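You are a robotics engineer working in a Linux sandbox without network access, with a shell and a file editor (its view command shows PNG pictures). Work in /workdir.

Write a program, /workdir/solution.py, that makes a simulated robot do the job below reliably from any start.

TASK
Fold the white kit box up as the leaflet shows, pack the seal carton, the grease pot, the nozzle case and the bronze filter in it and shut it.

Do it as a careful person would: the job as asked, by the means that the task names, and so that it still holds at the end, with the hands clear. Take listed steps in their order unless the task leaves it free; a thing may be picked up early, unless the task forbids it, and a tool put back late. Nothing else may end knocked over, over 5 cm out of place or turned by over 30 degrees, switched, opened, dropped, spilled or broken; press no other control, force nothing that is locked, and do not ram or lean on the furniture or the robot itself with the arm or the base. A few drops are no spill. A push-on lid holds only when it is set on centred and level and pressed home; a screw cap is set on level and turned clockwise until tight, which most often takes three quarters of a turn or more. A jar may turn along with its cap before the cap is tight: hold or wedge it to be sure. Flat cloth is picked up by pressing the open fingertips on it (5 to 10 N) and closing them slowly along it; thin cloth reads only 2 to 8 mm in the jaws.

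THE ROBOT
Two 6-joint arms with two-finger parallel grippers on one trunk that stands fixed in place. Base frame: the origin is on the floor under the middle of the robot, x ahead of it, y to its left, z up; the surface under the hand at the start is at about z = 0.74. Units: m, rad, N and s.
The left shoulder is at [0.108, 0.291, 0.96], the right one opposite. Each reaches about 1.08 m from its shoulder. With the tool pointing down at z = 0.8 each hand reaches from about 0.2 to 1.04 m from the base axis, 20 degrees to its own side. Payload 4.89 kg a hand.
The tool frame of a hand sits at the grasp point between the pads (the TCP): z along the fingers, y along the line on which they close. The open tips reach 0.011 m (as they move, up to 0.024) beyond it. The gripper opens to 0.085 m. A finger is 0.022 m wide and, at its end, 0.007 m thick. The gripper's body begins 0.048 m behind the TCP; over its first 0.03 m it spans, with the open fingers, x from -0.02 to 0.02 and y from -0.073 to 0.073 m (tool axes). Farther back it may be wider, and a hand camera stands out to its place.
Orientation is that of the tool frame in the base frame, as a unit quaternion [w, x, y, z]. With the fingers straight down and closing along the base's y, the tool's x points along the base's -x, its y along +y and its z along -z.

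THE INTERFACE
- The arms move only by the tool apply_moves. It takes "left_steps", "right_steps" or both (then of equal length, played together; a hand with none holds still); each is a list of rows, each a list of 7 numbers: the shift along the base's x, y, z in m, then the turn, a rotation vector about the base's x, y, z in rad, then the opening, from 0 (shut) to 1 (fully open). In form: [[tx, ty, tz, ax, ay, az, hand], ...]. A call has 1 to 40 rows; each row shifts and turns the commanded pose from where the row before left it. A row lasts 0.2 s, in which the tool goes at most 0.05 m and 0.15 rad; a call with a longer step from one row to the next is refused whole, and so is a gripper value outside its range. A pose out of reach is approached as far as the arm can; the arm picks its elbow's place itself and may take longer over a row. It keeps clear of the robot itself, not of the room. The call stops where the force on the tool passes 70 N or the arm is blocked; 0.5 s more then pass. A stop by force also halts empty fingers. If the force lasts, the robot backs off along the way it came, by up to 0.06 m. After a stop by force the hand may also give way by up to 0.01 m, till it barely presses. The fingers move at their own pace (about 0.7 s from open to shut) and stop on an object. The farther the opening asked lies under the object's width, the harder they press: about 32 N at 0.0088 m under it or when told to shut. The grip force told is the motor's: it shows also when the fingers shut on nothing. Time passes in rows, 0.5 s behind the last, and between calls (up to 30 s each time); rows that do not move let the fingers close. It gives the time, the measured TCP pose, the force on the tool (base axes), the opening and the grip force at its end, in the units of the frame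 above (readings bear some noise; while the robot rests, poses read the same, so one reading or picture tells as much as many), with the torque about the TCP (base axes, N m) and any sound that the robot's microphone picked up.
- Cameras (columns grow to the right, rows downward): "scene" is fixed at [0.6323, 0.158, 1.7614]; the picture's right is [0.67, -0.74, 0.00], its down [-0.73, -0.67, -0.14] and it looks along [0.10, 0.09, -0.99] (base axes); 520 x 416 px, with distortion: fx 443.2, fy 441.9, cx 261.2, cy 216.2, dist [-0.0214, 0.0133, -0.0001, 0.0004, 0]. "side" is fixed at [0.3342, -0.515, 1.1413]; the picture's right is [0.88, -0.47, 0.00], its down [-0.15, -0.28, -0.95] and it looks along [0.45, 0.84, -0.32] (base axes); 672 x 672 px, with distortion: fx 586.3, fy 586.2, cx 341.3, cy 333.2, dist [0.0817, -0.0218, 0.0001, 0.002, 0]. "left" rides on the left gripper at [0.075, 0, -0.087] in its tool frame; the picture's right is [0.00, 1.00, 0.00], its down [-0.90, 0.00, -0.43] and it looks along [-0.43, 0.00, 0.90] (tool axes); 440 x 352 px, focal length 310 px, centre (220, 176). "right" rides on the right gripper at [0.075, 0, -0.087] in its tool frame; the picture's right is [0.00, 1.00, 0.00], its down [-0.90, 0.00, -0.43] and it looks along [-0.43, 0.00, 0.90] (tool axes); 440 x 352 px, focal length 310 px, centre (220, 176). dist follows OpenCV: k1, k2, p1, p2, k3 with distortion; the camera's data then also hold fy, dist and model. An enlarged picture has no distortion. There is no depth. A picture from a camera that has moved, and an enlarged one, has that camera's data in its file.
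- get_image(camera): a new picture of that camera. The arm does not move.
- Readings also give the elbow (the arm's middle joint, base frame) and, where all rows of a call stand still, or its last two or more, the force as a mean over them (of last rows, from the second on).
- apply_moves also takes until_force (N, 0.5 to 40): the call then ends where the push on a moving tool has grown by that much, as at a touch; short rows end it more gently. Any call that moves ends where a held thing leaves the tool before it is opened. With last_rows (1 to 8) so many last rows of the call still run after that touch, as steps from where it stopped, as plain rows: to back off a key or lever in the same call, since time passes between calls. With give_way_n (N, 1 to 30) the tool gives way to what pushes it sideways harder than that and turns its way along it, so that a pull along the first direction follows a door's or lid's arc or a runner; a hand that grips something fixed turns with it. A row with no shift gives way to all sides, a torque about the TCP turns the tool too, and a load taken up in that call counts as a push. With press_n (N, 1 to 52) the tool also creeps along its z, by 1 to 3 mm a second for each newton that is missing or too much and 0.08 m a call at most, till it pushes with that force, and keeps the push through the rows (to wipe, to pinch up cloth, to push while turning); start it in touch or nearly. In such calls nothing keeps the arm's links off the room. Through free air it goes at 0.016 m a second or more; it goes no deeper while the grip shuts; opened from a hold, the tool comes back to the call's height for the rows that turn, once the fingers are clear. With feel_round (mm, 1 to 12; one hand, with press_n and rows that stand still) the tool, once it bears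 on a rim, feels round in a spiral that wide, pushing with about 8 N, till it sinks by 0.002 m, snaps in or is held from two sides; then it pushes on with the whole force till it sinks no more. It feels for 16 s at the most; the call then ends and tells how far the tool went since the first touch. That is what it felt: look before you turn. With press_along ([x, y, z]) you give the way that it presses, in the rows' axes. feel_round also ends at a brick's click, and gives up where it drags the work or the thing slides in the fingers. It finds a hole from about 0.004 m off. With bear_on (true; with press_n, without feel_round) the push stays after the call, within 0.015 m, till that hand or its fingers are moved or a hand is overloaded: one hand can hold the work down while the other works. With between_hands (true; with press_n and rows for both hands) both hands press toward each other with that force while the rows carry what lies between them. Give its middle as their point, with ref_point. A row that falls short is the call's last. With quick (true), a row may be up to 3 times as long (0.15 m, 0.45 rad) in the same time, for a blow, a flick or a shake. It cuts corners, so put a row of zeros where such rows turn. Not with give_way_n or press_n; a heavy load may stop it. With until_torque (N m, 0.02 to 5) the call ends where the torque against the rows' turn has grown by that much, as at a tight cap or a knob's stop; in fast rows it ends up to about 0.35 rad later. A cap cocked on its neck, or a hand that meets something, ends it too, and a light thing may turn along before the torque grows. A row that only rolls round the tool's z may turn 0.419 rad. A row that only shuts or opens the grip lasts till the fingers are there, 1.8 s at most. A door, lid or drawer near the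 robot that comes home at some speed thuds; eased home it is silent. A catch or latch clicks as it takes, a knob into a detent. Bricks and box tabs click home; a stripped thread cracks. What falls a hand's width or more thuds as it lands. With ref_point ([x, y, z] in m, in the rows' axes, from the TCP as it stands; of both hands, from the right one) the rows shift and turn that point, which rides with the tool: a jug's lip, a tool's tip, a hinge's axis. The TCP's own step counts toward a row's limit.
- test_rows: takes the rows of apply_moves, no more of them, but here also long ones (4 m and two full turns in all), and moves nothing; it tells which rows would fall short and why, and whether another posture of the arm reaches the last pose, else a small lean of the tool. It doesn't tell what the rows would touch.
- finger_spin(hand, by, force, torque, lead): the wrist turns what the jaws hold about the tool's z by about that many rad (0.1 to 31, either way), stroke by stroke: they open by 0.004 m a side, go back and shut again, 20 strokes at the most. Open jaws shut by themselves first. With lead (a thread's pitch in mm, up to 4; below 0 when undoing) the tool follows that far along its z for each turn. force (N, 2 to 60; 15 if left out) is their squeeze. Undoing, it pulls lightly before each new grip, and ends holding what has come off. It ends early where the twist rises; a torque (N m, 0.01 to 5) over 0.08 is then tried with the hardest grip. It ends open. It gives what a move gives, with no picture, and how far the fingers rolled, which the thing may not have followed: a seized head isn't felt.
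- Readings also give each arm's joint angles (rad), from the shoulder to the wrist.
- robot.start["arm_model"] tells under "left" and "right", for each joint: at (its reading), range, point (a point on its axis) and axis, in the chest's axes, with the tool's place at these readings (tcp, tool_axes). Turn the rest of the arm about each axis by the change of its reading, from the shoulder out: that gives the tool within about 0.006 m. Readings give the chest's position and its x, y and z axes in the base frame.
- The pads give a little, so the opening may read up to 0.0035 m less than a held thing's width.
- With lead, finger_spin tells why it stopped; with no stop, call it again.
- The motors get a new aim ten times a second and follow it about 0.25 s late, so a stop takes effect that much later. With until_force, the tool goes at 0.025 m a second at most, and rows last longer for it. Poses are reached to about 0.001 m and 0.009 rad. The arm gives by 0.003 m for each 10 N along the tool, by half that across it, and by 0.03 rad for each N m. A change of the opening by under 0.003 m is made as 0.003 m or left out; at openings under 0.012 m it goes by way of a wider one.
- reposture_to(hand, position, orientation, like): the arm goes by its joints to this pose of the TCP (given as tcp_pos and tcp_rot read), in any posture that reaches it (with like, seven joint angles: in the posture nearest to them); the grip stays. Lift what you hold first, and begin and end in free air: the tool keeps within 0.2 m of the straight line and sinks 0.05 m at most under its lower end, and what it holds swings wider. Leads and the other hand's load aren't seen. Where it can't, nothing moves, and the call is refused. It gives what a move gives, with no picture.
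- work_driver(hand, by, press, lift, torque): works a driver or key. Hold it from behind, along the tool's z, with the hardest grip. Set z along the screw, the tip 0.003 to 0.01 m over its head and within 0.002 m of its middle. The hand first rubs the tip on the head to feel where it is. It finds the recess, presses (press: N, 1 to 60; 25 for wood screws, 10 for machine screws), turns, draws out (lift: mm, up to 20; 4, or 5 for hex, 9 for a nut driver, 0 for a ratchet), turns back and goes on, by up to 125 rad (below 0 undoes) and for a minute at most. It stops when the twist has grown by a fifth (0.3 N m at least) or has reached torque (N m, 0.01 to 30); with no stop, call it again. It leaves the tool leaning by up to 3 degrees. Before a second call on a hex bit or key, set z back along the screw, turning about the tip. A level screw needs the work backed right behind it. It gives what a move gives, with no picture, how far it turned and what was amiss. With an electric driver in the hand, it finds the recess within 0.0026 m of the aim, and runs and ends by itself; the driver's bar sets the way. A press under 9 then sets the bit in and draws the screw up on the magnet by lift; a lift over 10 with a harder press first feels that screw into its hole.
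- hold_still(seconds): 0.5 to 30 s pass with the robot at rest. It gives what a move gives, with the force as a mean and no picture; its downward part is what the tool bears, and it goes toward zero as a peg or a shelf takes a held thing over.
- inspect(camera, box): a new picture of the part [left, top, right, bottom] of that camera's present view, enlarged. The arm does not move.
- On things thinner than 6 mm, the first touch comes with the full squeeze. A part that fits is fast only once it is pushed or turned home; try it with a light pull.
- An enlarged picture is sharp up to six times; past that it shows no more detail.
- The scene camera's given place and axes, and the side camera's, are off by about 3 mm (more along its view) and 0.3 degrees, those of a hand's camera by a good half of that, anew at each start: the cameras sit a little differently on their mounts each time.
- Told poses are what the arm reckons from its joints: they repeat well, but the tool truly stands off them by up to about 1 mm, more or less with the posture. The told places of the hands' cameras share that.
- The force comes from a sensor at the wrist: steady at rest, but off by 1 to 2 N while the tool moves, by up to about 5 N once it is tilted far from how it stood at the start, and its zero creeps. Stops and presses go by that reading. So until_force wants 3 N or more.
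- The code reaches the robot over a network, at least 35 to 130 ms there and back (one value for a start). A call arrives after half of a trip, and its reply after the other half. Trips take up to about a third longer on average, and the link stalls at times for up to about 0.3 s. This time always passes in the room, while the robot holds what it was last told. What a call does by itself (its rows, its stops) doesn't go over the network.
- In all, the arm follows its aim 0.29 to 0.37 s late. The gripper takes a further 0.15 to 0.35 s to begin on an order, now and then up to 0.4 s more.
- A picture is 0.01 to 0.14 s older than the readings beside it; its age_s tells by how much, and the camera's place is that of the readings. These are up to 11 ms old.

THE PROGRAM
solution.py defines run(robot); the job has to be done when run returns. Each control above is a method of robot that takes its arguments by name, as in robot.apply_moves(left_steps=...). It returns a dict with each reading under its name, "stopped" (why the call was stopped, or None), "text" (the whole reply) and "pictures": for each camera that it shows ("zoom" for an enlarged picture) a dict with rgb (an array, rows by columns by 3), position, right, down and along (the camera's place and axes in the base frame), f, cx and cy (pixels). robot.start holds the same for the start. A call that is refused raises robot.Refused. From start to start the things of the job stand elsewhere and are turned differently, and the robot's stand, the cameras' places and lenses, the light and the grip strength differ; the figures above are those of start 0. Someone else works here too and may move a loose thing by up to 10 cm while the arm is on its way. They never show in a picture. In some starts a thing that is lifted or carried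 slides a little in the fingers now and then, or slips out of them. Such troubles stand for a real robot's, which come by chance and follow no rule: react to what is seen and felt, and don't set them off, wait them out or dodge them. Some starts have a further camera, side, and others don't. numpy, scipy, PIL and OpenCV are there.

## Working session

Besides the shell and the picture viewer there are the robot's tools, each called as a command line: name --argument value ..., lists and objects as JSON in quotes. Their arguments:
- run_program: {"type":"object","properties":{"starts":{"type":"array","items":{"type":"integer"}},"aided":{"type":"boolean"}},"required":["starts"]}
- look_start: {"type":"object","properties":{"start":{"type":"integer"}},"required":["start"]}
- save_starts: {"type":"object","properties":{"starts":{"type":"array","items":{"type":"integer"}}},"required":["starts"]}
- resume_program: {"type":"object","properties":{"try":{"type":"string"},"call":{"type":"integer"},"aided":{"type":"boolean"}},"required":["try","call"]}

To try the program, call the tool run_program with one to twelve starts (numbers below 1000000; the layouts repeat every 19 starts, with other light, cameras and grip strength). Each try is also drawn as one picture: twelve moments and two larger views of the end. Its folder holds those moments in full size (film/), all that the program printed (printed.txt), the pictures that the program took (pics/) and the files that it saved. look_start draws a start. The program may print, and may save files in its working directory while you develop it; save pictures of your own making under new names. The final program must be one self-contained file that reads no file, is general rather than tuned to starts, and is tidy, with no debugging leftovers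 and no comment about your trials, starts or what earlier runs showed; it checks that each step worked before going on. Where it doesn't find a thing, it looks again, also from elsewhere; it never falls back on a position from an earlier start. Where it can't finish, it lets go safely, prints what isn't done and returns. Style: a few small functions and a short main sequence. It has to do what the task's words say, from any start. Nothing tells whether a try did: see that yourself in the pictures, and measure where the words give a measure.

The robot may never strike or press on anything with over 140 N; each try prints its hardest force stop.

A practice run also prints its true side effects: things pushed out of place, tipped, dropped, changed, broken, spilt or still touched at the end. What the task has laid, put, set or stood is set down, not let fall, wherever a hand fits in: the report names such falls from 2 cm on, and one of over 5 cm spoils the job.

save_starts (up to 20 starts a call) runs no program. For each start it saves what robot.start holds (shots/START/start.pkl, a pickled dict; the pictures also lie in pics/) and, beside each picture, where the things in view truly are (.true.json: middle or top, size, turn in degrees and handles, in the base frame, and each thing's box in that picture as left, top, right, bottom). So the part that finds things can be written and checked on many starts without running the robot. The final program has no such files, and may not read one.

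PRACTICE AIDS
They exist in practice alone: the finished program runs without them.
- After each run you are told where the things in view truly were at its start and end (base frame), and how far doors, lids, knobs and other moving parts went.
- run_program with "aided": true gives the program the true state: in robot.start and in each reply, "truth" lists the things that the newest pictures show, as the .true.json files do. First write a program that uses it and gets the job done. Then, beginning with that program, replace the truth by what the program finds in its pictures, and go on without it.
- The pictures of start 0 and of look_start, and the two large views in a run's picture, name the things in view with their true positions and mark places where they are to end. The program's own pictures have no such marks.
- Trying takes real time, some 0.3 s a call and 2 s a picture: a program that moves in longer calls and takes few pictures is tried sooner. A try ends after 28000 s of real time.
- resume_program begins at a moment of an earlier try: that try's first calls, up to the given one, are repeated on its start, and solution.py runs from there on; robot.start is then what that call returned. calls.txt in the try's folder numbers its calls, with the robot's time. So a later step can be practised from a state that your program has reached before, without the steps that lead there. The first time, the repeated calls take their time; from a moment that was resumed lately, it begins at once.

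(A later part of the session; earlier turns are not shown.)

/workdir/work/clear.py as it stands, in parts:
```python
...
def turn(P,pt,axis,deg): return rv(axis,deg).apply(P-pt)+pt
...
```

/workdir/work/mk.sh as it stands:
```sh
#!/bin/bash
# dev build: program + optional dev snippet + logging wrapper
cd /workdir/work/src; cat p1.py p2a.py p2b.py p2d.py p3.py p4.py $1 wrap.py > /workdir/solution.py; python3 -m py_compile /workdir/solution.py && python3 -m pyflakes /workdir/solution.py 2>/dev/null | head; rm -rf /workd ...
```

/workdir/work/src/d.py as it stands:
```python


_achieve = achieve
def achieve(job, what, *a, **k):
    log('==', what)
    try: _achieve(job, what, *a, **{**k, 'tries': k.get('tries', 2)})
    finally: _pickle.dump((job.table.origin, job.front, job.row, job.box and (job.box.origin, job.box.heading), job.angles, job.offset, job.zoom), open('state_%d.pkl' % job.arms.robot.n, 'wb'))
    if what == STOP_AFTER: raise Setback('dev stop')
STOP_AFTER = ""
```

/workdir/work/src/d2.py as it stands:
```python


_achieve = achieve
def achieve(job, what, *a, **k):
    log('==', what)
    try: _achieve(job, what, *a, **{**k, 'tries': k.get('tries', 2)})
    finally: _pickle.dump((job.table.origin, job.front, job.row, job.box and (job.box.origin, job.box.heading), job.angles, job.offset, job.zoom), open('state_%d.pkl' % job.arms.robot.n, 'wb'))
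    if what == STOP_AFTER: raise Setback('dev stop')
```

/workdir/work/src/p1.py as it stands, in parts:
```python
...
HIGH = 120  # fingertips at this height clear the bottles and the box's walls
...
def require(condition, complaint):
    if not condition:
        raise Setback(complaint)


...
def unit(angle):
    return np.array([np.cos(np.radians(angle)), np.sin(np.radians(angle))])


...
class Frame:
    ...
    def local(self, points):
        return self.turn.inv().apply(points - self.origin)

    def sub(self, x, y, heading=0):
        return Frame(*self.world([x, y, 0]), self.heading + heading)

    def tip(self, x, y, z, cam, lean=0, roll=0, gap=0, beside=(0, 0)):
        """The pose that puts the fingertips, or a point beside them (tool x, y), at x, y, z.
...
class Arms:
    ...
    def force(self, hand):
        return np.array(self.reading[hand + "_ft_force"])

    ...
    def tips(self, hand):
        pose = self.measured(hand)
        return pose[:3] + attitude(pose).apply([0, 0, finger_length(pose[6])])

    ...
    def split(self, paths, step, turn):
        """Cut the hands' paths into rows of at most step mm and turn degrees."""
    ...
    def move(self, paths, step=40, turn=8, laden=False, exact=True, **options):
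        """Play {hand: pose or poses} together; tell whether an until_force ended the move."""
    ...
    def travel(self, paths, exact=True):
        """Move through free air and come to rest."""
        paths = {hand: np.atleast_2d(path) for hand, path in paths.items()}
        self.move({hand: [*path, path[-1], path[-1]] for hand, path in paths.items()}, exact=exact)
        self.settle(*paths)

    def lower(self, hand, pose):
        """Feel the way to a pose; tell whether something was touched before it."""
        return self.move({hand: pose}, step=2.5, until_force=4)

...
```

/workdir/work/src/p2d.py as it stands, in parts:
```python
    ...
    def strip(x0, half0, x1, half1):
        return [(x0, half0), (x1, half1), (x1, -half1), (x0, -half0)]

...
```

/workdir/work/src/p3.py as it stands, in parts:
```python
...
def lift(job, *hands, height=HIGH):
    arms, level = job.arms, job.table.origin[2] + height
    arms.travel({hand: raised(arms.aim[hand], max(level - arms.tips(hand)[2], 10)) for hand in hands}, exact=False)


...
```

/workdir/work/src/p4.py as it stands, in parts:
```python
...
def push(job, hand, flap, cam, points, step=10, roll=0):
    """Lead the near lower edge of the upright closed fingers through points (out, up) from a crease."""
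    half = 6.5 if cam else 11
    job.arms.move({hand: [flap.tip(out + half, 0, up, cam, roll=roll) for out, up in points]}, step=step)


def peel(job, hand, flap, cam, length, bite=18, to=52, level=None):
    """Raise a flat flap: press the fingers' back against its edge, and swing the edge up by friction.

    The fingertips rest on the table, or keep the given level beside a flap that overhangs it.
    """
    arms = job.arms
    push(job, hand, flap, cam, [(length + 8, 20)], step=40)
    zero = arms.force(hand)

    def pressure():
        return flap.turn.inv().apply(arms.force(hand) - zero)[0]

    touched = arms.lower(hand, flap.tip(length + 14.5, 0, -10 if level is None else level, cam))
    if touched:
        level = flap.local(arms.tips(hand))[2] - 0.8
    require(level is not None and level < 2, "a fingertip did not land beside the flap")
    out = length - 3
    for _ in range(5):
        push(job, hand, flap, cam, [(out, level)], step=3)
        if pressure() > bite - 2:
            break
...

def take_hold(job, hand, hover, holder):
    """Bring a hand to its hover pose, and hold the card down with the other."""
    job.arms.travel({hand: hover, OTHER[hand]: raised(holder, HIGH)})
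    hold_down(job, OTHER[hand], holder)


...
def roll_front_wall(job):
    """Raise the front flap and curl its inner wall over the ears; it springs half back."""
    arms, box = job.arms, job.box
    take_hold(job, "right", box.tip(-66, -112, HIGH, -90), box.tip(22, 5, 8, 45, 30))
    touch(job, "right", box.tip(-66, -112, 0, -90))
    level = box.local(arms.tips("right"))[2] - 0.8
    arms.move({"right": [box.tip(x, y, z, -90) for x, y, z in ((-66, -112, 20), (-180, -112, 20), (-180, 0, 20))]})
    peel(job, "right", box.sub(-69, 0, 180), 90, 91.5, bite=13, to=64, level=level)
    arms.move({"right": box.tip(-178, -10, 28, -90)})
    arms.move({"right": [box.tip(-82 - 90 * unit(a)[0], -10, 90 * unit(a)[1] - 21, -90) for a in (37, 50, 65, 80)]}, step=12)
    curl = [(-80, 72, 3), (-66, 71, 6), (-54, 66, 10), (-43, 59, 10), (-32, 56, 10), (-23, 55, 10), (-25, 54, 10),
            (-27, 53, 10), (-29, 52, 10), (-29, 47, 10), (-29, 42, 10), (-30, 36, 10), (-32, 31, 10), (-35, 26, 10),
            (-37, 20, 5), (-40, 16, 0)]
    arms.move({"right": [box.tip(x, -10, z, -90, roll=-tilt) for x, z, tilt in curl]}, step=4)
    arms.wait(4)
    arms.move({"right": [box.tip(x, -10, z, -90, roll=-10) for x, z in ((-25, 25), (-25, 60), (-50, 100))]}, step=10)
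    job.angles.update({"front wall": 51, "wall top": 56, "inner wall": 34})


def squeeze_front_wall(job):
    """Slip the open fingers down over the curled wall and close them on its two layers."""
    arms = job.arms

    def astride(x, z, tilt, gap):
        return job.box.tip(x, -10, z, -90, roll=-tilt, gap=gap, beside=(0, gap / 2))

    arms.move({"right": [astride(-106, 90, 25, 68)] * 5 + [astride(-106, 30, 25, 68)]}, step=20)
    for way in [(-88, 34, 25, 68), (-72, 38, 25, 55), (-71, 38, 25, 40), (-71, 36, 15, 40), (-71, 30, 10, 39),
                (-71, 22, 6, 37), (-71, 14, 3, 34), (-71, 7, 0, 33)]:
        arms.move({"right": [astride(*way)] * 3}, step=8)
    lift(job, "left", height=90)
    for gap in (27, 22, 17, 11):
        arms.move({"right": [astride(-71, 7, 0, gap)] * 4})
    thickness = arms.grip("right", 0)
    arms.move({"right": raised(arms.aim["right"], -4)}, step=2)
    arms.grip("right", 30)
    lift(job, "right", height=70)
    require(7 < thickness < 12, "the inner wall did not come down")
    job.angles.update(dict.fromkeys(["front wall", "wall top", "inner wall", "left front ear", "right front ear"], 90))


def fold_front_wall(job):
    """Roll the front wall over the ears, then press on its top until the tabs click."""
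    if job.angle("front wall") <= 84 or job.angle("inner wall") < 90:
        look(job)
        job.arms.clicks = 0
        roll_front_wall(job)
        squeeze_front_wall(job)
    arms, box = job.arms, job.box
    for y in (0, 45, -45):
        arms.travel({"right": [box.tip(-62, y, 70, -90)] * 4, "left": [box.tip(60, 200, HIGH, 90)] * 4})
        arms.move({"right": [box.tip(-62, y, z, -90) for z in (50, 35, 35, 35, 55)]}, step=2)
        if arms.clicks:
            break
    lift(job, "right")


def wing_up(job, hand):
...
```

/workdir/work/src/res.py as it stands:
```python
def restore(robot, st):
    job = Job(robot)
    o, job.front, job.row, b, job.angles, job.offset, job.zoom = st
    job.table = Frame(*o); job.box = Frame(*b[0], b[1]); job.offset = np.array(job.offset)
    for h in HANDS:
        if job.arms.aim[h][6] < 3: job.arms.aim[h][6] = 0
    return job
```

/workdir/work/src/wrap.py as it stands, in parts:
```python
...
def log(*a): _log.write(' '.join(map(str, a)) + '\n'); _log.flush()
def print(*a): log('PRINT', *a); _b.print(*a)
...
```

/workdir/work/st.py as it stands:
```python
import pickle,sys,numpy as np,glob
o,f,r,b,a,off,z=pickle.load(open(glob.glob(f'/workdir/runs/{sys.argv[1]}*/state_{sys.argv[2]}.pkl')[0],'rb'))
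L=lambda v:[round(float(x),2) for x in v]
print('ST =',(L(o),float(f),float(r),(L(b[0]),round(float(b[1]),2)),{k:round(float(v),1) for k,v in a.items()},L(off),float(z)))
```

```bash
cd /workdir/work; W=170 ./lg 062_start32 "== lock" 45; echo; grep -B8 -A6 "Trouble (raise" ../runs/062_start26/log.txt | cut -c1-200; grep -h "fit" ../runs/062*/log.txt | awk '{print $2,$3}' | sort -k2.2n | tail -5;  grep -h "fit" ../runs/062*/log.txt | awk '{print $2,$3}' | sort -n | head -5
```

```text
== lock the front wall
   fit 1.00 e8 (637.9 156.0 1.50) {'front wall': 1}
   fit 1.00 e0 (638.6 156.5 1.47) {}
277 648s hold_down<take_hold<roll_front_wall L(21 4 7.6)F(-9 -0 29)g0 | box=(639,158,1,t0)
278 650s touch<roll_front_wall R(-66 -114 30.8)F(1 -1 1)g0 | 
280 655s roll_front_wall R(-180 -3 19.4)F(2 -0 1)g0 | 
281 656s push<peel<roll_front_wall R(-175 -3 19.5)F(1 -1 1)g0 | 
282 659s lower<peel<roll_front_wall R(-176 -3 0.0)F(1 -0 2)g0 | 
283 660s push<peel<roll_front_wall R(-165 -3 -0.1)F(-1 0 1)g0 | 
284 662s push<peel<roll_front_wall R(-165 -3 -0.9)F(-7 -2 2)g0 | box=(640,158,1,t0)
285 662s push<peel<roll_front_wall R(-164 -3 -1.3)F(-10 -2 1)g0 | WT=-1 box=(641,158,1,t0)
286 663s push<peel<roll_front_wall R(-164 -3 -1.1)F(-11 -1 1)g0 | 
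287 664s push<peel<roll_front_wall R(-165 -3 2.2)F(-11 -2 1)g0 | FW=2 WT=0 box=(642,158,1,t0)
288 665s push<peel<roll_front_wall R(-164 -3 9.0)F(-9 -1 1)g0 | FW=3 WT=3 IW=3
289 666s push<peel<roll_front_wall R(-162 -3 16.8)F(-10 -1 2)g0 | FW=5 WT=7 IW=6
290 668s push<peel<roll_front_wall R(-159 -3 28.2)F(-7 -0 2)g0 | FW=9 WT=10 IW=9
291 669s push<peel<roll_front_wall R(-152 -3 42.1)F(-6 -0 2)g0 | FW=15 WT=14 IW=13
292 671s push<peel<roll_front_wall R(-141 -3 55.0)F(1 -0 2)g0 | LS=91 FW=3 WT=-2 IW=-1
PRINT Trouble (lock the front wall): the flap slipped off the fingers.
   fit 1.00 e4 (640.2 156.4 1.43) {'front wall': 9}
   fit 0.99 e0 (641.3 156.8 1.43) {}
301 689s hold_down<take_hold<roll_front_wall L(22 4 7.6)F(-9 -0 31)g0 | 
302 690s touch<roll_front_wall R(-65 -113 30.5)F(1 -1 2)g0 | 
304 697s roll_front_wall R(-179 -3 19.5)F(1 -1 2)g0 | 
305 698s push<peel<roll_front_wall R(-175 -3 19.7)F(1 -1 1)g0 | 
306 700s lower<peel<roll_front_wall R(-174 -2 -1.5)F(1 -1 2)g0 | 
307 702s push<peel<roll_front_wall R(-171 0 -2.8)F(-10 -1 2)g0 | FW=2 WT=-1 box=(645,158,2,t0)
308 703s push<peel<roll_front_wall R(-171 0 1.3)F(-10 -0 2)g0 | FW=4
309 704s push<peel<roll_front_wall R(-170 0 8.5)F(-7 -0 2)g0 | FW=6 WT=2 IW=1
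310 705s push<peel<roll_front_wall R(-168 0 16.5)F(-7 -0 2)g0 | FW=8 WT=5 IW=4
311 707s push<peel<roll_front_wall R(-163 0 28.9)F(-5 -0 2)g0 | FW=14 WT=7 IW=7
312 709s push<peel<roll_front_wall R(-154 -0 43.6)F(1 -0 0)g0 | FW=3 WT=-1 IW=-0
PRINT Trouble (lock the front wall): the flap slipped off the fingers.
   fit 1.00 e21 (643.6 157.1 1.58) {'front wall': 9}
PRINT Not done: lock the front wall, and all that follows it.
316 718s travel L(-187 208 220.5)F(-1 -0 -0)g0 R(-207 -372 220.5)F(2 -0 2)g0 | 

347 783s grip<raise_lid<achieve L(149 82 14.8)F(-0 0 1)g3 | LW=94
348 789s raise_lid<achieve<achieve L(69 82 83.9)F(6 1 -12)g4 | RBE=89 LBE=89 LW=93 BW=84 LID=-8
349 794s wait<raise_lid<achieve | box=(532,159,0,t0)
350 796s raise_lid<achieve<achieve L(95 81 77.5)F(0 2 -3)g4 | RBE=87 LBE=88 BW=56 LID=13 box=(532,158,0,t0)
351 798s grip<raise_lid<achieve L(94 81 76.0)F(2 -0 -5)g30 | BW=39 box=(533,158,0,t0)
352 799s raise_lid<achieve<achieve L(40 81 99.9)F(2 0 -6)g30 | 
353 801s travel<lift<raise_lid R(21 -4 105.8)F(-1 -1 1)g0 | box=(532,158,0,t0)
354 802s travel<lift<raise_lid L(42 86 150.8)F(1 5 -3)g30 |  STOP:stopped in row 4 (right hand): the force on the tool passed its limit at 70 N (the readings are from after the
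PRINT Trouble (raise the lid): stopped in row 4 (right hand): the force on the tool passed its limit at 70 N (the readings are from after the stop) (hand on the other arm); the commanded pose is now t
355 804s travel<lift<let_go L(42 85 198.1)F(2 0 -6)g30 R(21 -7 200.1)F(-2 -0 1)g0 | LID=-0
356 808s travel<view<look L(56 -41 278.9)F(1 0 -0)g85 R(-82 -379 220.2)F(-0 -0 0)g0 | 
357 0s view<look<lid_up PIC50 left | 
   fit 0.97 e0 (533.0 157.8 0.68) {'back wall': 34, 'lid': 5}
== pack the nozzle case
358 812s travel<view<chart L(-83 202 220.7)F(-0 -1 -0)g0 R(88 -294 358.9)F(-2 -0 1)g85 | 
1.00 e84
1.00 e89
1.00 e9
1.00 e9
1.00 e9
0.43 e6815
0.56 e5028
0.72 e3007
0.75 e1772
0.84 e0
```

```bash
cd /workdir/work; W=150 ./lg 062_start35 "== lock" 22;  W=150 ./lg 062_start26 "== lock" 22
```

```text
== lock the front wall
   fit 1.00 e9 (636.7 162.2 2.68) {'front wall': 0}
   fit 1.00 e0 (637.0 161.5 2.69) {}
212 518s hold_down<take_hold<roll_front_wall L(24 5 6.9)F(-5 3 30)g0 | 
213 519s touch<roll_front_wall R(-66 -112 30.2)F(0 0 -0)g0 | 
215 525s roll_front_wall R(-180 1 18.9)F(0 1 0)g0 | 
216 526s push<peel<roll_front_wall R(-175 1 19.4)F(0 0 0)g0 | 
217 529s lower<peel<roll_front_wall R(-175 1 -1.4)F(0 0 0)g0 | 
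218 530s push<peel<roll_front_wall R(-166 1 -1.9)F(-3 0 -0)g0 | box=(637,162,3,t0)
219 531s push<peel<roll_front_wall R(-165 0 -2.7)F(-9 -0 0)g0 | WT=-1
220 532s push<peel<roll_front_wall R(-165 0 -2.6)F(-11 -0 -0)g0 | box=(638,162,3,t0)
221 533s push<peel<roll_front_wall R(-165 -0 1.2)F(-11 -0 -0)g0 | WT=1 FW=1 box=(639,162,3,t0)
222 535s push<peel<roll_front_wall R(-164 0 7.6)F(-9 -1 0)g0 | IW=2 WT=3 FW=3
223 536s push<peel<roll_front_wall R(-163 0 15.9)F(-9 -1 -0)g0 | IW=5 WT=6 FW=6
224 537s push<peel<roll_front_wall R(-159 0 27.2)F(-9 1 1)g0 | IW=9 WT=10 FW=10
225 539s push<peel<roll_front_wall R(-152 0 41.1)F(-6 -1 1)g0 | IW=11 WT=13 FW=18
226 540s push<peel<roll_front_wall R(-142 -0 55.1)F(-3 -1 0)g0 | FW=30
227 542s push<peel<roll_front_wall R(-129 0 68.1)F(-5 0 2)g0 | IW=10 WT=12 FW=43
228 544s push<peel<roll_front_wall R(-112 -0 78.9)F(-3 -1 2)g0 | IW=9 WT=10 FW=57
229 547s push<peel<roll_front_wall R(-180 1 78.4)F(0 -0 -0)g0 | IW=1 WT=0 FW=25
230 548s roll_front_wall R(-181 -9 27.8)F(0 1 0)g0 | 
231 550s roll_front_wall R(-102 -10 66.6)F(-2 0 0)g0 | IW=14 WT=25 FW=58 box=(640,162,3,t0)
== lock the front wall
   fit 1.00 e31 (532.0 158.9 -0.10) {'front wall': 6}
   fit 1.00 e0 (532.0 159.4 -0.22) {}
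209 496s hold_down<take_hold<roll_front_wall L(22 5 7.4)F(-8 -0 29)g0 | 
210 498s touch<roll_front_wall R(-67 -112 30.6)F(0 0 1)g0 | 
212 504s roll_front_wall R(-179 1 19.8)F(-0 -1 1)g0 | 
213 505s push<peel<roll_front_wall R(-174 2 19.9)F(-1 -1 0)g0 | 
214 507s lower<peel<roll_front_wall R(-174 1 -2.1)F(-0 -0 1)g0 | 
215 509s push<peel<roll_front_wall R(-165 1 -1.7)F(-3 -1 0)g0 | 
216 510s push<peel<roll_front_wall R(-165 1 -2.2)F(-10 -1 0)g0 | WT=-1 box=(534,159,0,t0)
217 511s push<peel<roll_front_wall R(-164 1 -2.8)F(-11 -1 0)g0 | IW=-1 box=(535,159,0,t0)
218 512s push<peel<roll_front_wall R(-165 1 -2.5)F(-12 0 -0)g0 | box=(536,159,0,t0)
219 513s push<peel<roll_front_wall R(-165 1 0.7)F(-12 -3 -0)g0 | IW=0 WT=0 FW=1
220 514s push<peel<roll_front_wall R(-164 1 7.1)F(-12 -1 1)g0 | IW=2 WT=3 FW=3
221 515s push<peel<roll_front_wall R(-162 1 14.9)F(-11 -2 1)g0 | IW=6 WT=6 FW=5
222 516s push<peel<roll_front_wall R(-159 1 26.4)F(-10 -1 2)g0 | IW=9 WT=10 FW=9
223 518s push<peel<roll_front_wall R(-152 1 39.9)F(-6 -2 2)g0 | IW=12 WT=13 FW=17
224 520s push<peel<roll_front_wall R(-142 1 53.4)F(-6 -1 3)g0 | WT=14 FW=27
225 521s push<peel<roll_front_wall R(-130 1 65.6)F(-4 -1 2)g0 | FW=38
226 523s push<peel<roll_front_wall R(-113 1 76.8)F(-3 -3 4)g0 | WT=13 FW=52
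227 525s push<peel<roll_front_wall R(-180 1 75.6)F(0 0 0)g0 | IW=0 WT=0 FW=22
228 526s roll_front_wall R(-181 -9 27.6)F(-1 0 1)g0 | 
```

```bash
cd /workdir/work; ls ../runs/062_start32/state*; grep -n "^27[0-7] " ../runs/062_start32/log.txt | cut -c1-120; python3 - <<'E'
p=open('src/p4.py').read()
old=p[p.index('    take_hold(job, "right", box.tip(-66, -112, HIGH, -90)'):p.index('    arms.move({"right": box.tip(-178, -10, 28, -90)})')]
p=p.replace(old,'''    take_hold(job, "right", box.tip(-180, -10, 70, -90), box.tip(22, 5, 8, 45, 30))
    peel(job, "right", box.sub(-69, -10, 180), 90, 91.5, bite=13, to=64, level=-14)
''')
p=p.replace("flap.tip(length + 14.5, 0, -10 if level is None else level, cam)","flap.tip(length + 14.5 + 4 * (level is not None), 0, -10 if level is None else level, cam)")
open('src/p4.py','w').write(p)
E
```

```text
../runs/062_start32/state_165.pkl
../runs/062_start32/state_198.pkl
../runs/062_start32/state_225.pkl
../runs/062_start32/state_247.pkl
../runs/062_start32/state_269.pkl
../runs/062_start32/state_315.pkl
../runs/062_start32/state_73.pkl
328:270 636s travel<view<look L(-60 -43 279.5)F(0 1 -1)g85 R(-195 -375 220.0)F(2 -1 1)g0 | 
329:271 0s view<look<front_locked PIC67 left | 
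331:272 638s travel<view<look L(55 -43 279.6)F(-2 0 -1)g85 R(-195 -374 220.3)F(2 -1 2)g0 | 
332:273 0s view<look<fold_front_wall PIC68 left | 
334:274 642s travel<take_hold<roll_front_wall L(23 4 128.7)F(0 -2 0)g0 R(-65 -114 120.7)F(1 -1 0)g0 | 
335:275 643s touch<hold_down<take_hold L(22 3 38.0)F(0 -1 -0)g0 | 
336:276 647s lower<touch<hold_down L(22 4 8.2)F(-0 -1 2)g0 |  STOP:touch
337:277 648s hold_down<take_hold<roll_front_wall L(21 4 7.6)F(-9 -0 29)g0 | box=(639,158,1,t0)
```

```bash
cd /workdir/work; (cat src/res.py; python3 st.py 062_start32 269; cat <<'E'
def dev(robot):
    job = restore(robot, ST)
    achieve(job, "lock the front wall", front_locked, fold_front_wall, tries=1)
E
) > src/d.py; ./mk.sh d.py
```

```text
(no output)
```

resume_program --try "062_start32" --call 269 --aided true

```text
start 32: the program ran to its end; ended at 738 s after 50 calls; force stops 0; side effects: none; picture: runs/063_start32/film.png
truly, at the start (base frame, m): white kit box middle [0.837, 0.146, 0.742], turned 71.0 degrees; seal carton middle [0.692, 0.394, 0.749], turned 32.0 degrees; white kit box inside top [0.835, 0.147, 0.743], turned 71.0 degrees; grease pot middle [0.901, 0.353, 0.75], turned 134.0 degrees; nozzle case middle [0.683, -0.038, 0.749], turned 120.0 degrees; bronze filter middle [0.792, -0.012, 0.751], turned 145.0 degrees; blue flush bottle middle [0.603, -0.124, 0.782], turned 22.0 degrees; green primer bottle middle [0.603, -0.182, 0.777], turned 22.0 degrees; yellow oil bottle middle [0.603, -0.24, 0.779], turned 22.0 degrees; purple threadlocker bottle middle [0.603, -0.298, 0.775], turned 22.0 degrees; white kit box left lid wing middle [0.636, 0.112, 0.741], turned to 0.0 degrees (shut 90.0, open 0.0); white kit box left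 back ear middle [0.717, 0.074, 0.742], turned to 0.0 degrees (shut 90.0, open 0.0); black caddy middle [0.785, -0.24, 0.753], turned 0.0 degrees; white kit box lid flap middle [0.594, 0.23, 0.741], turned to 0.0 degrees (shut 90.0, open 0.0); red sealant bottle middle [0.603, -0.356, 0.775], turned 22.0 degrees; white kit box left side middle [0.802, 0.044, 0.742], turned to -0.0 degrees (shut 90.0, open 0.0)
truly, at the end (base frame, m): white kit box middle [0.637, 0.159, 0.742], turned -89.0 degrees; seal carton middle [0.692, 0.394, 0.749], turned 32.0 degrees; white kit box inside top [0.639, 0.159, 0.743], turned -89.0 degrees; grease pot middle [0.596, 0.404, 0.75], turned -177.0 degrees; nozzle case middle [0.865, 0.405, 0.749], turned 90.0 degrees; bronze filter middle [0.785, 0.408, 0.751], turned -170.0 degrees; white kit box wall top middle [0.571, 0.157, 0.784], turned to 91.2 degrees (shut 90.0, open 0.0); yellow oil bottle middle [0.603, -0.24, 0.779], turned 22.0 degrees; white kit box right front ear middle [0.573, 0.098, 0.763], turned to 89.5 degrees (shut 90.0, open 0.0); green primer bottle middle [0.603, -0.182, 0.777], turned 22.0 degrees; white kit box inner wall middle [0.575, 0.158, 0.763], turned to 87.8 degrees (shut 90.0, open 0.0); white kit box front wall middle [0.568, 0.157, 0.763], turned to 89.3 degrees (shut 90.0, open 0.0); white kit box right side middle [0.64, 0.072, 0.763], turned to 89.4 degrees (shut 90.0, open 0.0); purple threadlocker bottle middle [0.603, -0.298, 0.775], turned 22.0 degrees; blue flush bottle middle [0.603, -0.124, 0.782], turned 22.0 degrees; white kit box left front ear middle [0.57, 0.217, 0.763], turned to 89.5 degrees (shut 90.0, open 0.0)
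truly, parts that move: white kit box left lid wing turns from 90 (shut) to 0 (open) degrees: 0 at the start, 0 to 1.1 on the way, 0.9 at the end; white kit box left back ear turns from 90 (shut) to 0 (open) degrees: 0 at the start, -55.3 to 168.7 on the way, 86 at the end; white kit box lid flap turns from 90 (shut) to 0 (open) degrees: 0 at the start, 0 to 0.6 on the way, 0.6 at the end; white kit box left side turns from 90 (shut) to 0 (open) degrees: -0 at the start, -0.1 to 153.4 on the way, 89.9 at the end; white kit box right lid wing turns from 90 (shut) to 0 (open) degrees: 0 at the start, 0 to 0.3 on the way, 0.3 at the end; white kit box lid turns from 90 (shut) to 0 (open) degrees: 0 at the start, 0 to 0.1 on the way, -0 at the end; white kit box right back ear turns from 90 (shut) to 0 (open) degrees: 0 at the start, -27.9 to 171.8 on the way, 88.1 at the end; white kit box back wall turns from 90 (shut) to 0 (open) degrees: -0 at the start, -0.2 to 1 on the way, -0.2 at the end
```

```bash
cd /workdir/work; W=150 ./lg 063 "" 50
```

```text
   fit 1.00 e4 (637.7 156.2 1.48) {'front wall': 0}
   fit 1.00 e0 (638.7 156.4 1.48) {}
8 648s hold_down<take_hold<roll_front_wall L(22 3 7.6)F(-8 -1 32)g0 | box=(639,158,1,t0)
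9 649s push<peel<roll_front_wall R(-176 -14 20.4)F(1 -0 2)g0 | 
10 653s lower<peel<roll_front_wall R(-180 -13 -13.2)F(2 -1 1)g0 | 
11 654s push<peel<roll_front_wall R(-172 -13 -14.4)F(-11 -2 1)g0 | WT=-1 box=(642,158,1,t0)
12 656s push<peel<roll_front_wall R(-172 -13 -10.3)F(-9 -1 0)g0 | FW=2 WT=0
13 656s push<peel<roll_front_wall R(-171 -13 -3.2)F(-8 -1 1)g0 | FW=4 WT=3 IW=2
14 658s push<peel<roll_front_wall R(-171 -14 4.5)F(-9 -1 2)g0 | FW=6 WT=6 IW=5 box=(643,159,1,t0)
15 659s push<peel<roll_front_wall R(-166 -14 17.6)F(-6 -1 2)g0 | FW=11 WT=10 IW=9
16 661s push<peel<roll_front_wall R(-160 -14 31.1)F(-4 -2 2)g0 | FW=18 WT=12 IW=11 LS=91
17 663s push<peel<roll_front_wall R(-149 -14 46.0)F(-3 -2 2)g0 | FW=29 WT=14 IW=12
18 664s push<peel<roll_front_wall R(-135 -14 59.3)F(-2 -1 2)g0 | FW=43 WT=12 IW=11 LS=90
19 666s push<peel<roll_front_wall R(-117 -14 70.5)F(-1 -2 2)g0 | LFE=88 FW=60 WT=9 IW=8
20 668s push<peel<roll_front_wall R(-182 -14 70.5)F(3 -1 1)g0 | LFE=86 FW=26 WT=1 IW=1
21 670s roll_front_wall R(-183 -14 28.5)F(2 -0 1)g0 | 
22 672s roll_front_wall R(-103 -13 67.9)F(-0 -1 1)g0 | LFE=87 FW=60 WT=23 IW=11 LS=89
23 681s roll_front_wall R(-43 -12 20.2)F(7 -0 7)g0 | RS=90 RFE=90 LFE=90 FW=88 WT=98 IW=60 LS=90
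24 685s wait<roll_front_wall | 
25 689s roll_front_wall R(-55 -11 99.9)F(2 -1 1)g0 | RS=87 RFE=88 LFE=87 FW=50 WT=56 IW=32
26 692s squeeze_front_wall R(-79 -12 44.5)F(1 -0 0)g68 | box=(642,159,1,t0)
27 693s squeeze_front_wall R(-61 -12 49.2)F(1 -1 -0)g69 | FW=56
28 695s squeeze_front_wall R(-51 -12 49.7)F(-0 -1 -1)g55 | LFE=89 FW=79
29 697s squeeze_front_wall R(-60 -12 47.2)F(-1 -2 -0)g48 | LFE=88 FW=72 WT=49 IW=44 box=(643,159,1,t0)
30 698s squeeze_front_wall R(-58 -12 43.8)F(-1 0 1)g47 | LFE=89 FW=75 WT=51 IW=50
31 700s squeeze_front_wall R(-57 -12 38.2)F(-2 -2 9)g46 | WT=59 IW=53
32 703s squeeze_front_wall R(-56 -12 28.1)F(1 -2 8)g44 | RS=90 RFE=89 FW=77 WT=61 IW=64
33 704s squeeze_front_wall R(-56 -12 17.7)F(6 -0 5)g35 | FW=83 WT=49 IW=90
34 705s squeeze_front_wall R(-57 -12 8.2)F(4 -0 3)g33 | FW=86 WT=68 IW=82 box=(642,159,1,t0) STOP: 3 (right hand): the held thing left the tool
35 706s squeeze_front_wall R(-57 -13 7.5)F(4 1 3)g33 | WT=70 IW=80
37 710s squeeze_front_wall R(-58 -12 6.8)F(2 -0 2)g25 | BW=1 FW=88 WT=76 IW=82 box=(639,158,1,t1)
38 712s squeeze_front_wall R(-58 -12 6.7)F(2 -0 1)g24 | LFE=90 IW=83 box=(637,158,1,t2)
39 714s squeeze_front_wall R(-63 -13 6.9)F(2 -1 1)g13 | RFE=90 BW=0 FW=89 WT=71 IW=103 box=(639,159,1,t1)
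40 715s squeeze_front_wall R(-64 -14 7.3)F(2 0 1)g14 | box=(638,159,1,t0) STOP: 1 (right hand): the held thing left the tool
41 716s squeeze_front_wall R(-64 -13 7.4)F(2 -1 1)g13 | box=(637,159,1,t0)
42 718s grip<squeeze_front_wall R(-66 -13 7.3)F(1 -1 3)g9 | RS=89 FW=90 WT=72 IW=109 box=(639,159,1,t0)
43 719s squeeze_front_wall R(-66 -13 7.2)F(0 -2 11)g9 | IW=108
44 721s grip<squeeze_front_wall R(-65 -13 7.9)F(2 -0 1)g30 | WT=76 IW=103 box=(638,159,1,t0)
46 726s travel L(59 198 119.8)F(-0 -0 -1)g0 R(-62 -3 70.2)F(2 -0 0)g0 | 
47 733s fold_front_wall<dev R(-60 -4 55.0)F(2 -1 2)g0 | FW=89 WT=91 IW=88 box=(637,159,1,t0) heard: click, click
   fit 1.00 e0 (638.7 158.3 1.20) {'front wall': 86}
```

```bash
cd /workdir/work; python3 - <<'E'
p=open('src/p4.py').read()
old=p[p.index('def peel('):p.index('def take_hold(')]
p=p.replace(old,'''def peel(job, hand, flap, cam, length, bite=18, to=52, overhang=False):
    """Raise a flat flap: press the fingers' back against its edge, and swing the edge up by friction.

    The fingertips rest on the table. Beside a flap that overhangs it they go lower, where they are thicker.
    """
    arms = job.arms
    flap = flap.sub(7 * overhang, 0)
    push(job, hand, flap, cam, [(length + 8, 20)], step=40)
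    zero = arms.force(hand)

    def pressure():
        return flap.turn.inv().apply(arms.force(hand) - zero)[0]

    touched = arms.lower(hand, flap.tip(length + 14.5, 0, -14, cam))
    level = flap.local(arms.tips(hand))[2] - 0.8
    require((touched or overhang) and level < 2, "a fingertip did not land beside the flap")
    out = length - 3
    for _ in range(5):
        push(job, hand, flap, cam, [(out, level)], step=3)
        if pressure() > bite - 2:
            break
        out -= min(5, (bite - pressure()) / 2.5)
    edge = flap.local(arms.tips(hand))[0] - 6.5
    if edge > length - 7 or overhang:  # else the flap was off the table already
        require(pressure() > bite - 4 and edge < length + 7, "the flap's edge is not felt")
        inward, low = edge - out, level
        for angle in to * np.array([0.04, 0.1, 0.18, 0.3, 0.45, 0.62, 0.8, 1]):
            out, level = edge * unit(angle) + [-inward, low]
            push(job, hand, flap, cam, [(out, level)], step=4)
            require(pressure() > 1.5 or angle > 25, "the flap slipped off the fingers")
            inward += max(0, (bite - 2) * (1 - angle / to) - pressure()) / 2.5
    push(job, hand, flap, cam, [(length + 10, level), (length + 10, max(level, 30))])


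''')
p=p.replace("bite=13, to=64, level=-14)","bite=11, to=64, overhang=True)")
p=p.replace('''    lift(job, "right")
    lift(job, "left", height=200)
''','''    lift(job, "right", height=70)
    arms.travel({"right": box.tip(-20, -130, HIGH, -135, 25)})
    lift(job, "left", height=200)
''')
open('src/p4.py','w').write(p)
E
cat > fs.py <<'E'
import re,sys,glob,collections,numpy as np
for pat in sys.argv[1:]:
  for f in sorted(glob.glob(f'/workdir/runs/{pat}*/log.txt')):
    m=collections.defaultdict(float); sec=''; notes=[]
    for l in open(f):
        if l.startswith('=='): sec=l[3:].strip()
        for a in re.findall(r'F\((\S+) (\S+) (\S+)\)',l):
            k=l.split()[2].split('<'); k=[x for x in k if x not in('travel','push','lower','achieve','grip','wait','_run_module_as_main')]
            k=k[0] if k else '?'
            m[k]=max(m[k],np.linalg.norm(np.float32(a)))
        if 'short' in l or 'PRINT' in l or ('STOP' in l and 'touch' not in l.split('STOP')[1] and 'left the tool' not in l) or ('heard' in l and 'click' not in l): notes.append(sec+': '+l[:12]+l.split('|')[-1].strip()[-150:])
    print(f.split('/')[-2], ' '.join('%s=%.0f'%(k,v) for k,v in m.items() if v>12)); [print('    ',n) for n in notes]
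E
python3 fs.py 062; grep -B3 -A8 "e6815\|e5028\|e3007\|e1772" ../runs/062*/log.txt | grep "fit\|==" | cut -c1-130 | head -30
```

```text
062_start26 hold_down=31 peel=19 fold_side=20 fold_wing=24 raise_lid=13 shut_lid=22
     set the parts aside: PRINT TroublPRINT Trouble (set the parts aside): stopped in row 26 (left hand): the held thing left the tool; the commanded pose is now the measured one.
     raise the lid: 354 802s traSTOP:stopped in row 4 (right hand): the force on the tool passed its limit at 70 N (the readings are from after the
     raise the lid: PRINT Troublforce on the tool passed its limit at 70 N (the readings are from after the stop) (hand on the other arm); the commanded pose is now the measured one.
     shut the lid: PRINT The boPRINT The box is folded, packed and shut.
062_start32 slide_blank=13 hold_down=32 peel=18 fold_side=23
     set the parts aside: PRINT TroublPRINT Trouble (set the parts aside): the grease pot is not where it was.
     lock the front wall: PRINT TroublPRINT Trouble (lock the front wall): the flap slipped off the fingers.
     lock the front wall: PRINT TroublPRINT Trouble (lock the front wall): the flap slipped off the fingers.
     lock the front wall: PRINT Not doPRINT Not done: lock the front wall, and all that follows it.
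062_start35 hold_down=31 peel=18 fold_side=20 fold_wing=24 raise_lid=12 shut_lid=19
     shut the lid: PRINT The boPRINT The box is folded, packed and shut.
../runs/062_start32/log.txt:   fit 0.56 e5028 (783.6 57.4 126.10) {}
../runs/062_start32/log.txt:   fit 0.43 e6815 (726.3 66.1 93.70) {}
../runs/062_start32/log.txt:   fit 0.75 e1772 (696.3 60.8 60.48) {}
../runs/062_start32/log.txt:   fit 0.72 e3007 (628.5 101.4 16.99) {}
```

```bash
cd /workdir/work; W=170 ./lg 062_start32 "== slide" 42 | grep -v "travel<chart"
```

```text
== slide the blank into place
   fit 1.00 e0 (836.1 144.5 160.92) {}
81 210s slide_blank L(105 -30 6.0)F(4 1 12)g0 R(36 147 4.2)F(-3 -3 4)g0 | LW=1 box=(798,70,134,t0)
   fit 0.56 e5028 (783.6 57.4 126.10) {}
   fit 1.00 e1 (797.2 68.0 134.03) {}
   fit 1.00 e1 (797.2 68.0 134.03) {}
   fit 1.00 e1 (797.2 68.0 134.03) {}
   fit 1.00 e1 (797.2 68.0 134.03) {}
   fit 1.00 e1 (797.2 68.0 134.03) {}
99 251s slide_blank L(115 0 6.1)F(1 4 10)g0 R(-39 112 7.1)F(-5 -5 8)g0 | box=(751,57,102,t0)
   fit 0.43 e6815 (726.3 66.1 93.70) {}
   fit 1.00 e0 (749.3 55.0 101.87) {}
   fit 1.00 e0 (749.3 55.0 101.87) {}
   fit 1.00 e0 (749.3 55.0 101.87) {}
   fit 1.00 e0 (749.3 55.0 101.87) {}
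   fit 1.00 e0 (749.3 55.0 101.87) {}
117 291s slide_blank L(101 52 6.2)F(-4 3 11)g0 R(-87 34 7.0)F(-0 -7 9)g0 | box=(705,71,61,t0)
   fit 0.75 e1772 (696.3 60.8 60.48) {}
   fit 1.00 e0 (703.7 69.8 60.82) {}
   fit 1.00 e0 (703.7 69.8 60.82) {}
   fit 1.00 e0 (703.7 69.8 60.82) {}
   fit 1.00 e0 (703.7 69.8 60.82) {}
   fit 1.00 e0 (703.7 69.8 60.82) {}
135 331s slide_blank L(65 95 6.1)F(-3 -1 11)g0 R(-53 -53 5.5)F(3 -6 4)g0 | box=(665,99,19,t0)
   fit 0.72 e3007 (628.5 101.4 16.99) {}
   fit 1.00 e1 (663.6 97.2 18.70) {}
   fit 1.00 e1 (663.6 97.2 18.70) {}
   fit 1.00 e1 (663.6 97.2 18.70) {}
   fit 1.00 e1 (663.6 97.2 18.70) {}
   fit 1.00 e1 (663.6 97.2 18.70) {}
153 368s slide_blank L(15 109 6.0)F(-0 -7 10)g0 R(-1 -81 6.8)F(5 -6 8)g0 | LBE=1 RBE=1 box=(641,144,6,t0)
   fit 1.00 e0 (640.3 142.6 5.89) {}
162 388s slide_blank L(2 97 6.2)F(-1 -6 11)g0 R(20 -93 6.9)F(6 -4 7)g0 | box=(635,157,2,t0)
   fit 1.00 e0 (633.9 155.7 1.42) {}
   fit 0.99 e0 (635.9 156.5 1.40) {}
   fit 1.00 e0 (633.6 155.6 1.38) {}
== fold the right side up
   fit 1.00 e0 (634.8 156.0 1.33) {'right side': 2}
175 425s hold_down<take_hold<fold_side L(1 42 5.2)F(-4 -0 28)g44 | 
176 426s push<peel<fold_side R(-3 -145 21.2)F(2 -0 2)g0 | 
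177 429s lower<peel<fold_side R(-3 -145 0.6)F(1 -0 1)g0 |  STOP:touch
178 430s push<peel<fold_side R(-2 -135 0.7)F(2 -2 2)g0 | 
```

View /workdir/runs/062_start32/film.png

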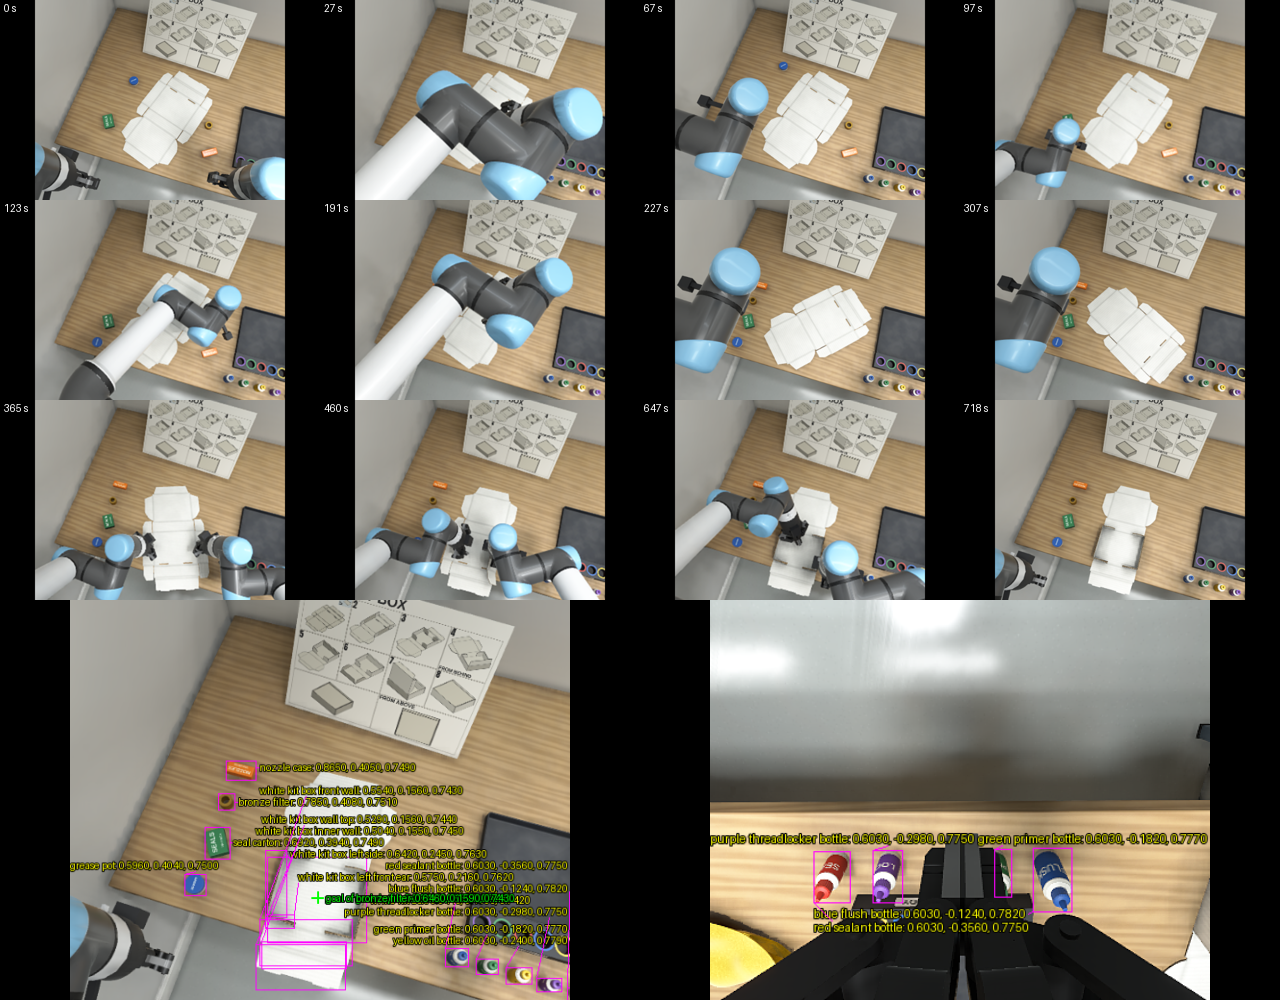

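```bash
cd /workdir/work/src; (cat d2.py; echo 'STOP_AFTER = ""') > d.py; ../mk.sh d.py
```

```text
(no output)
```

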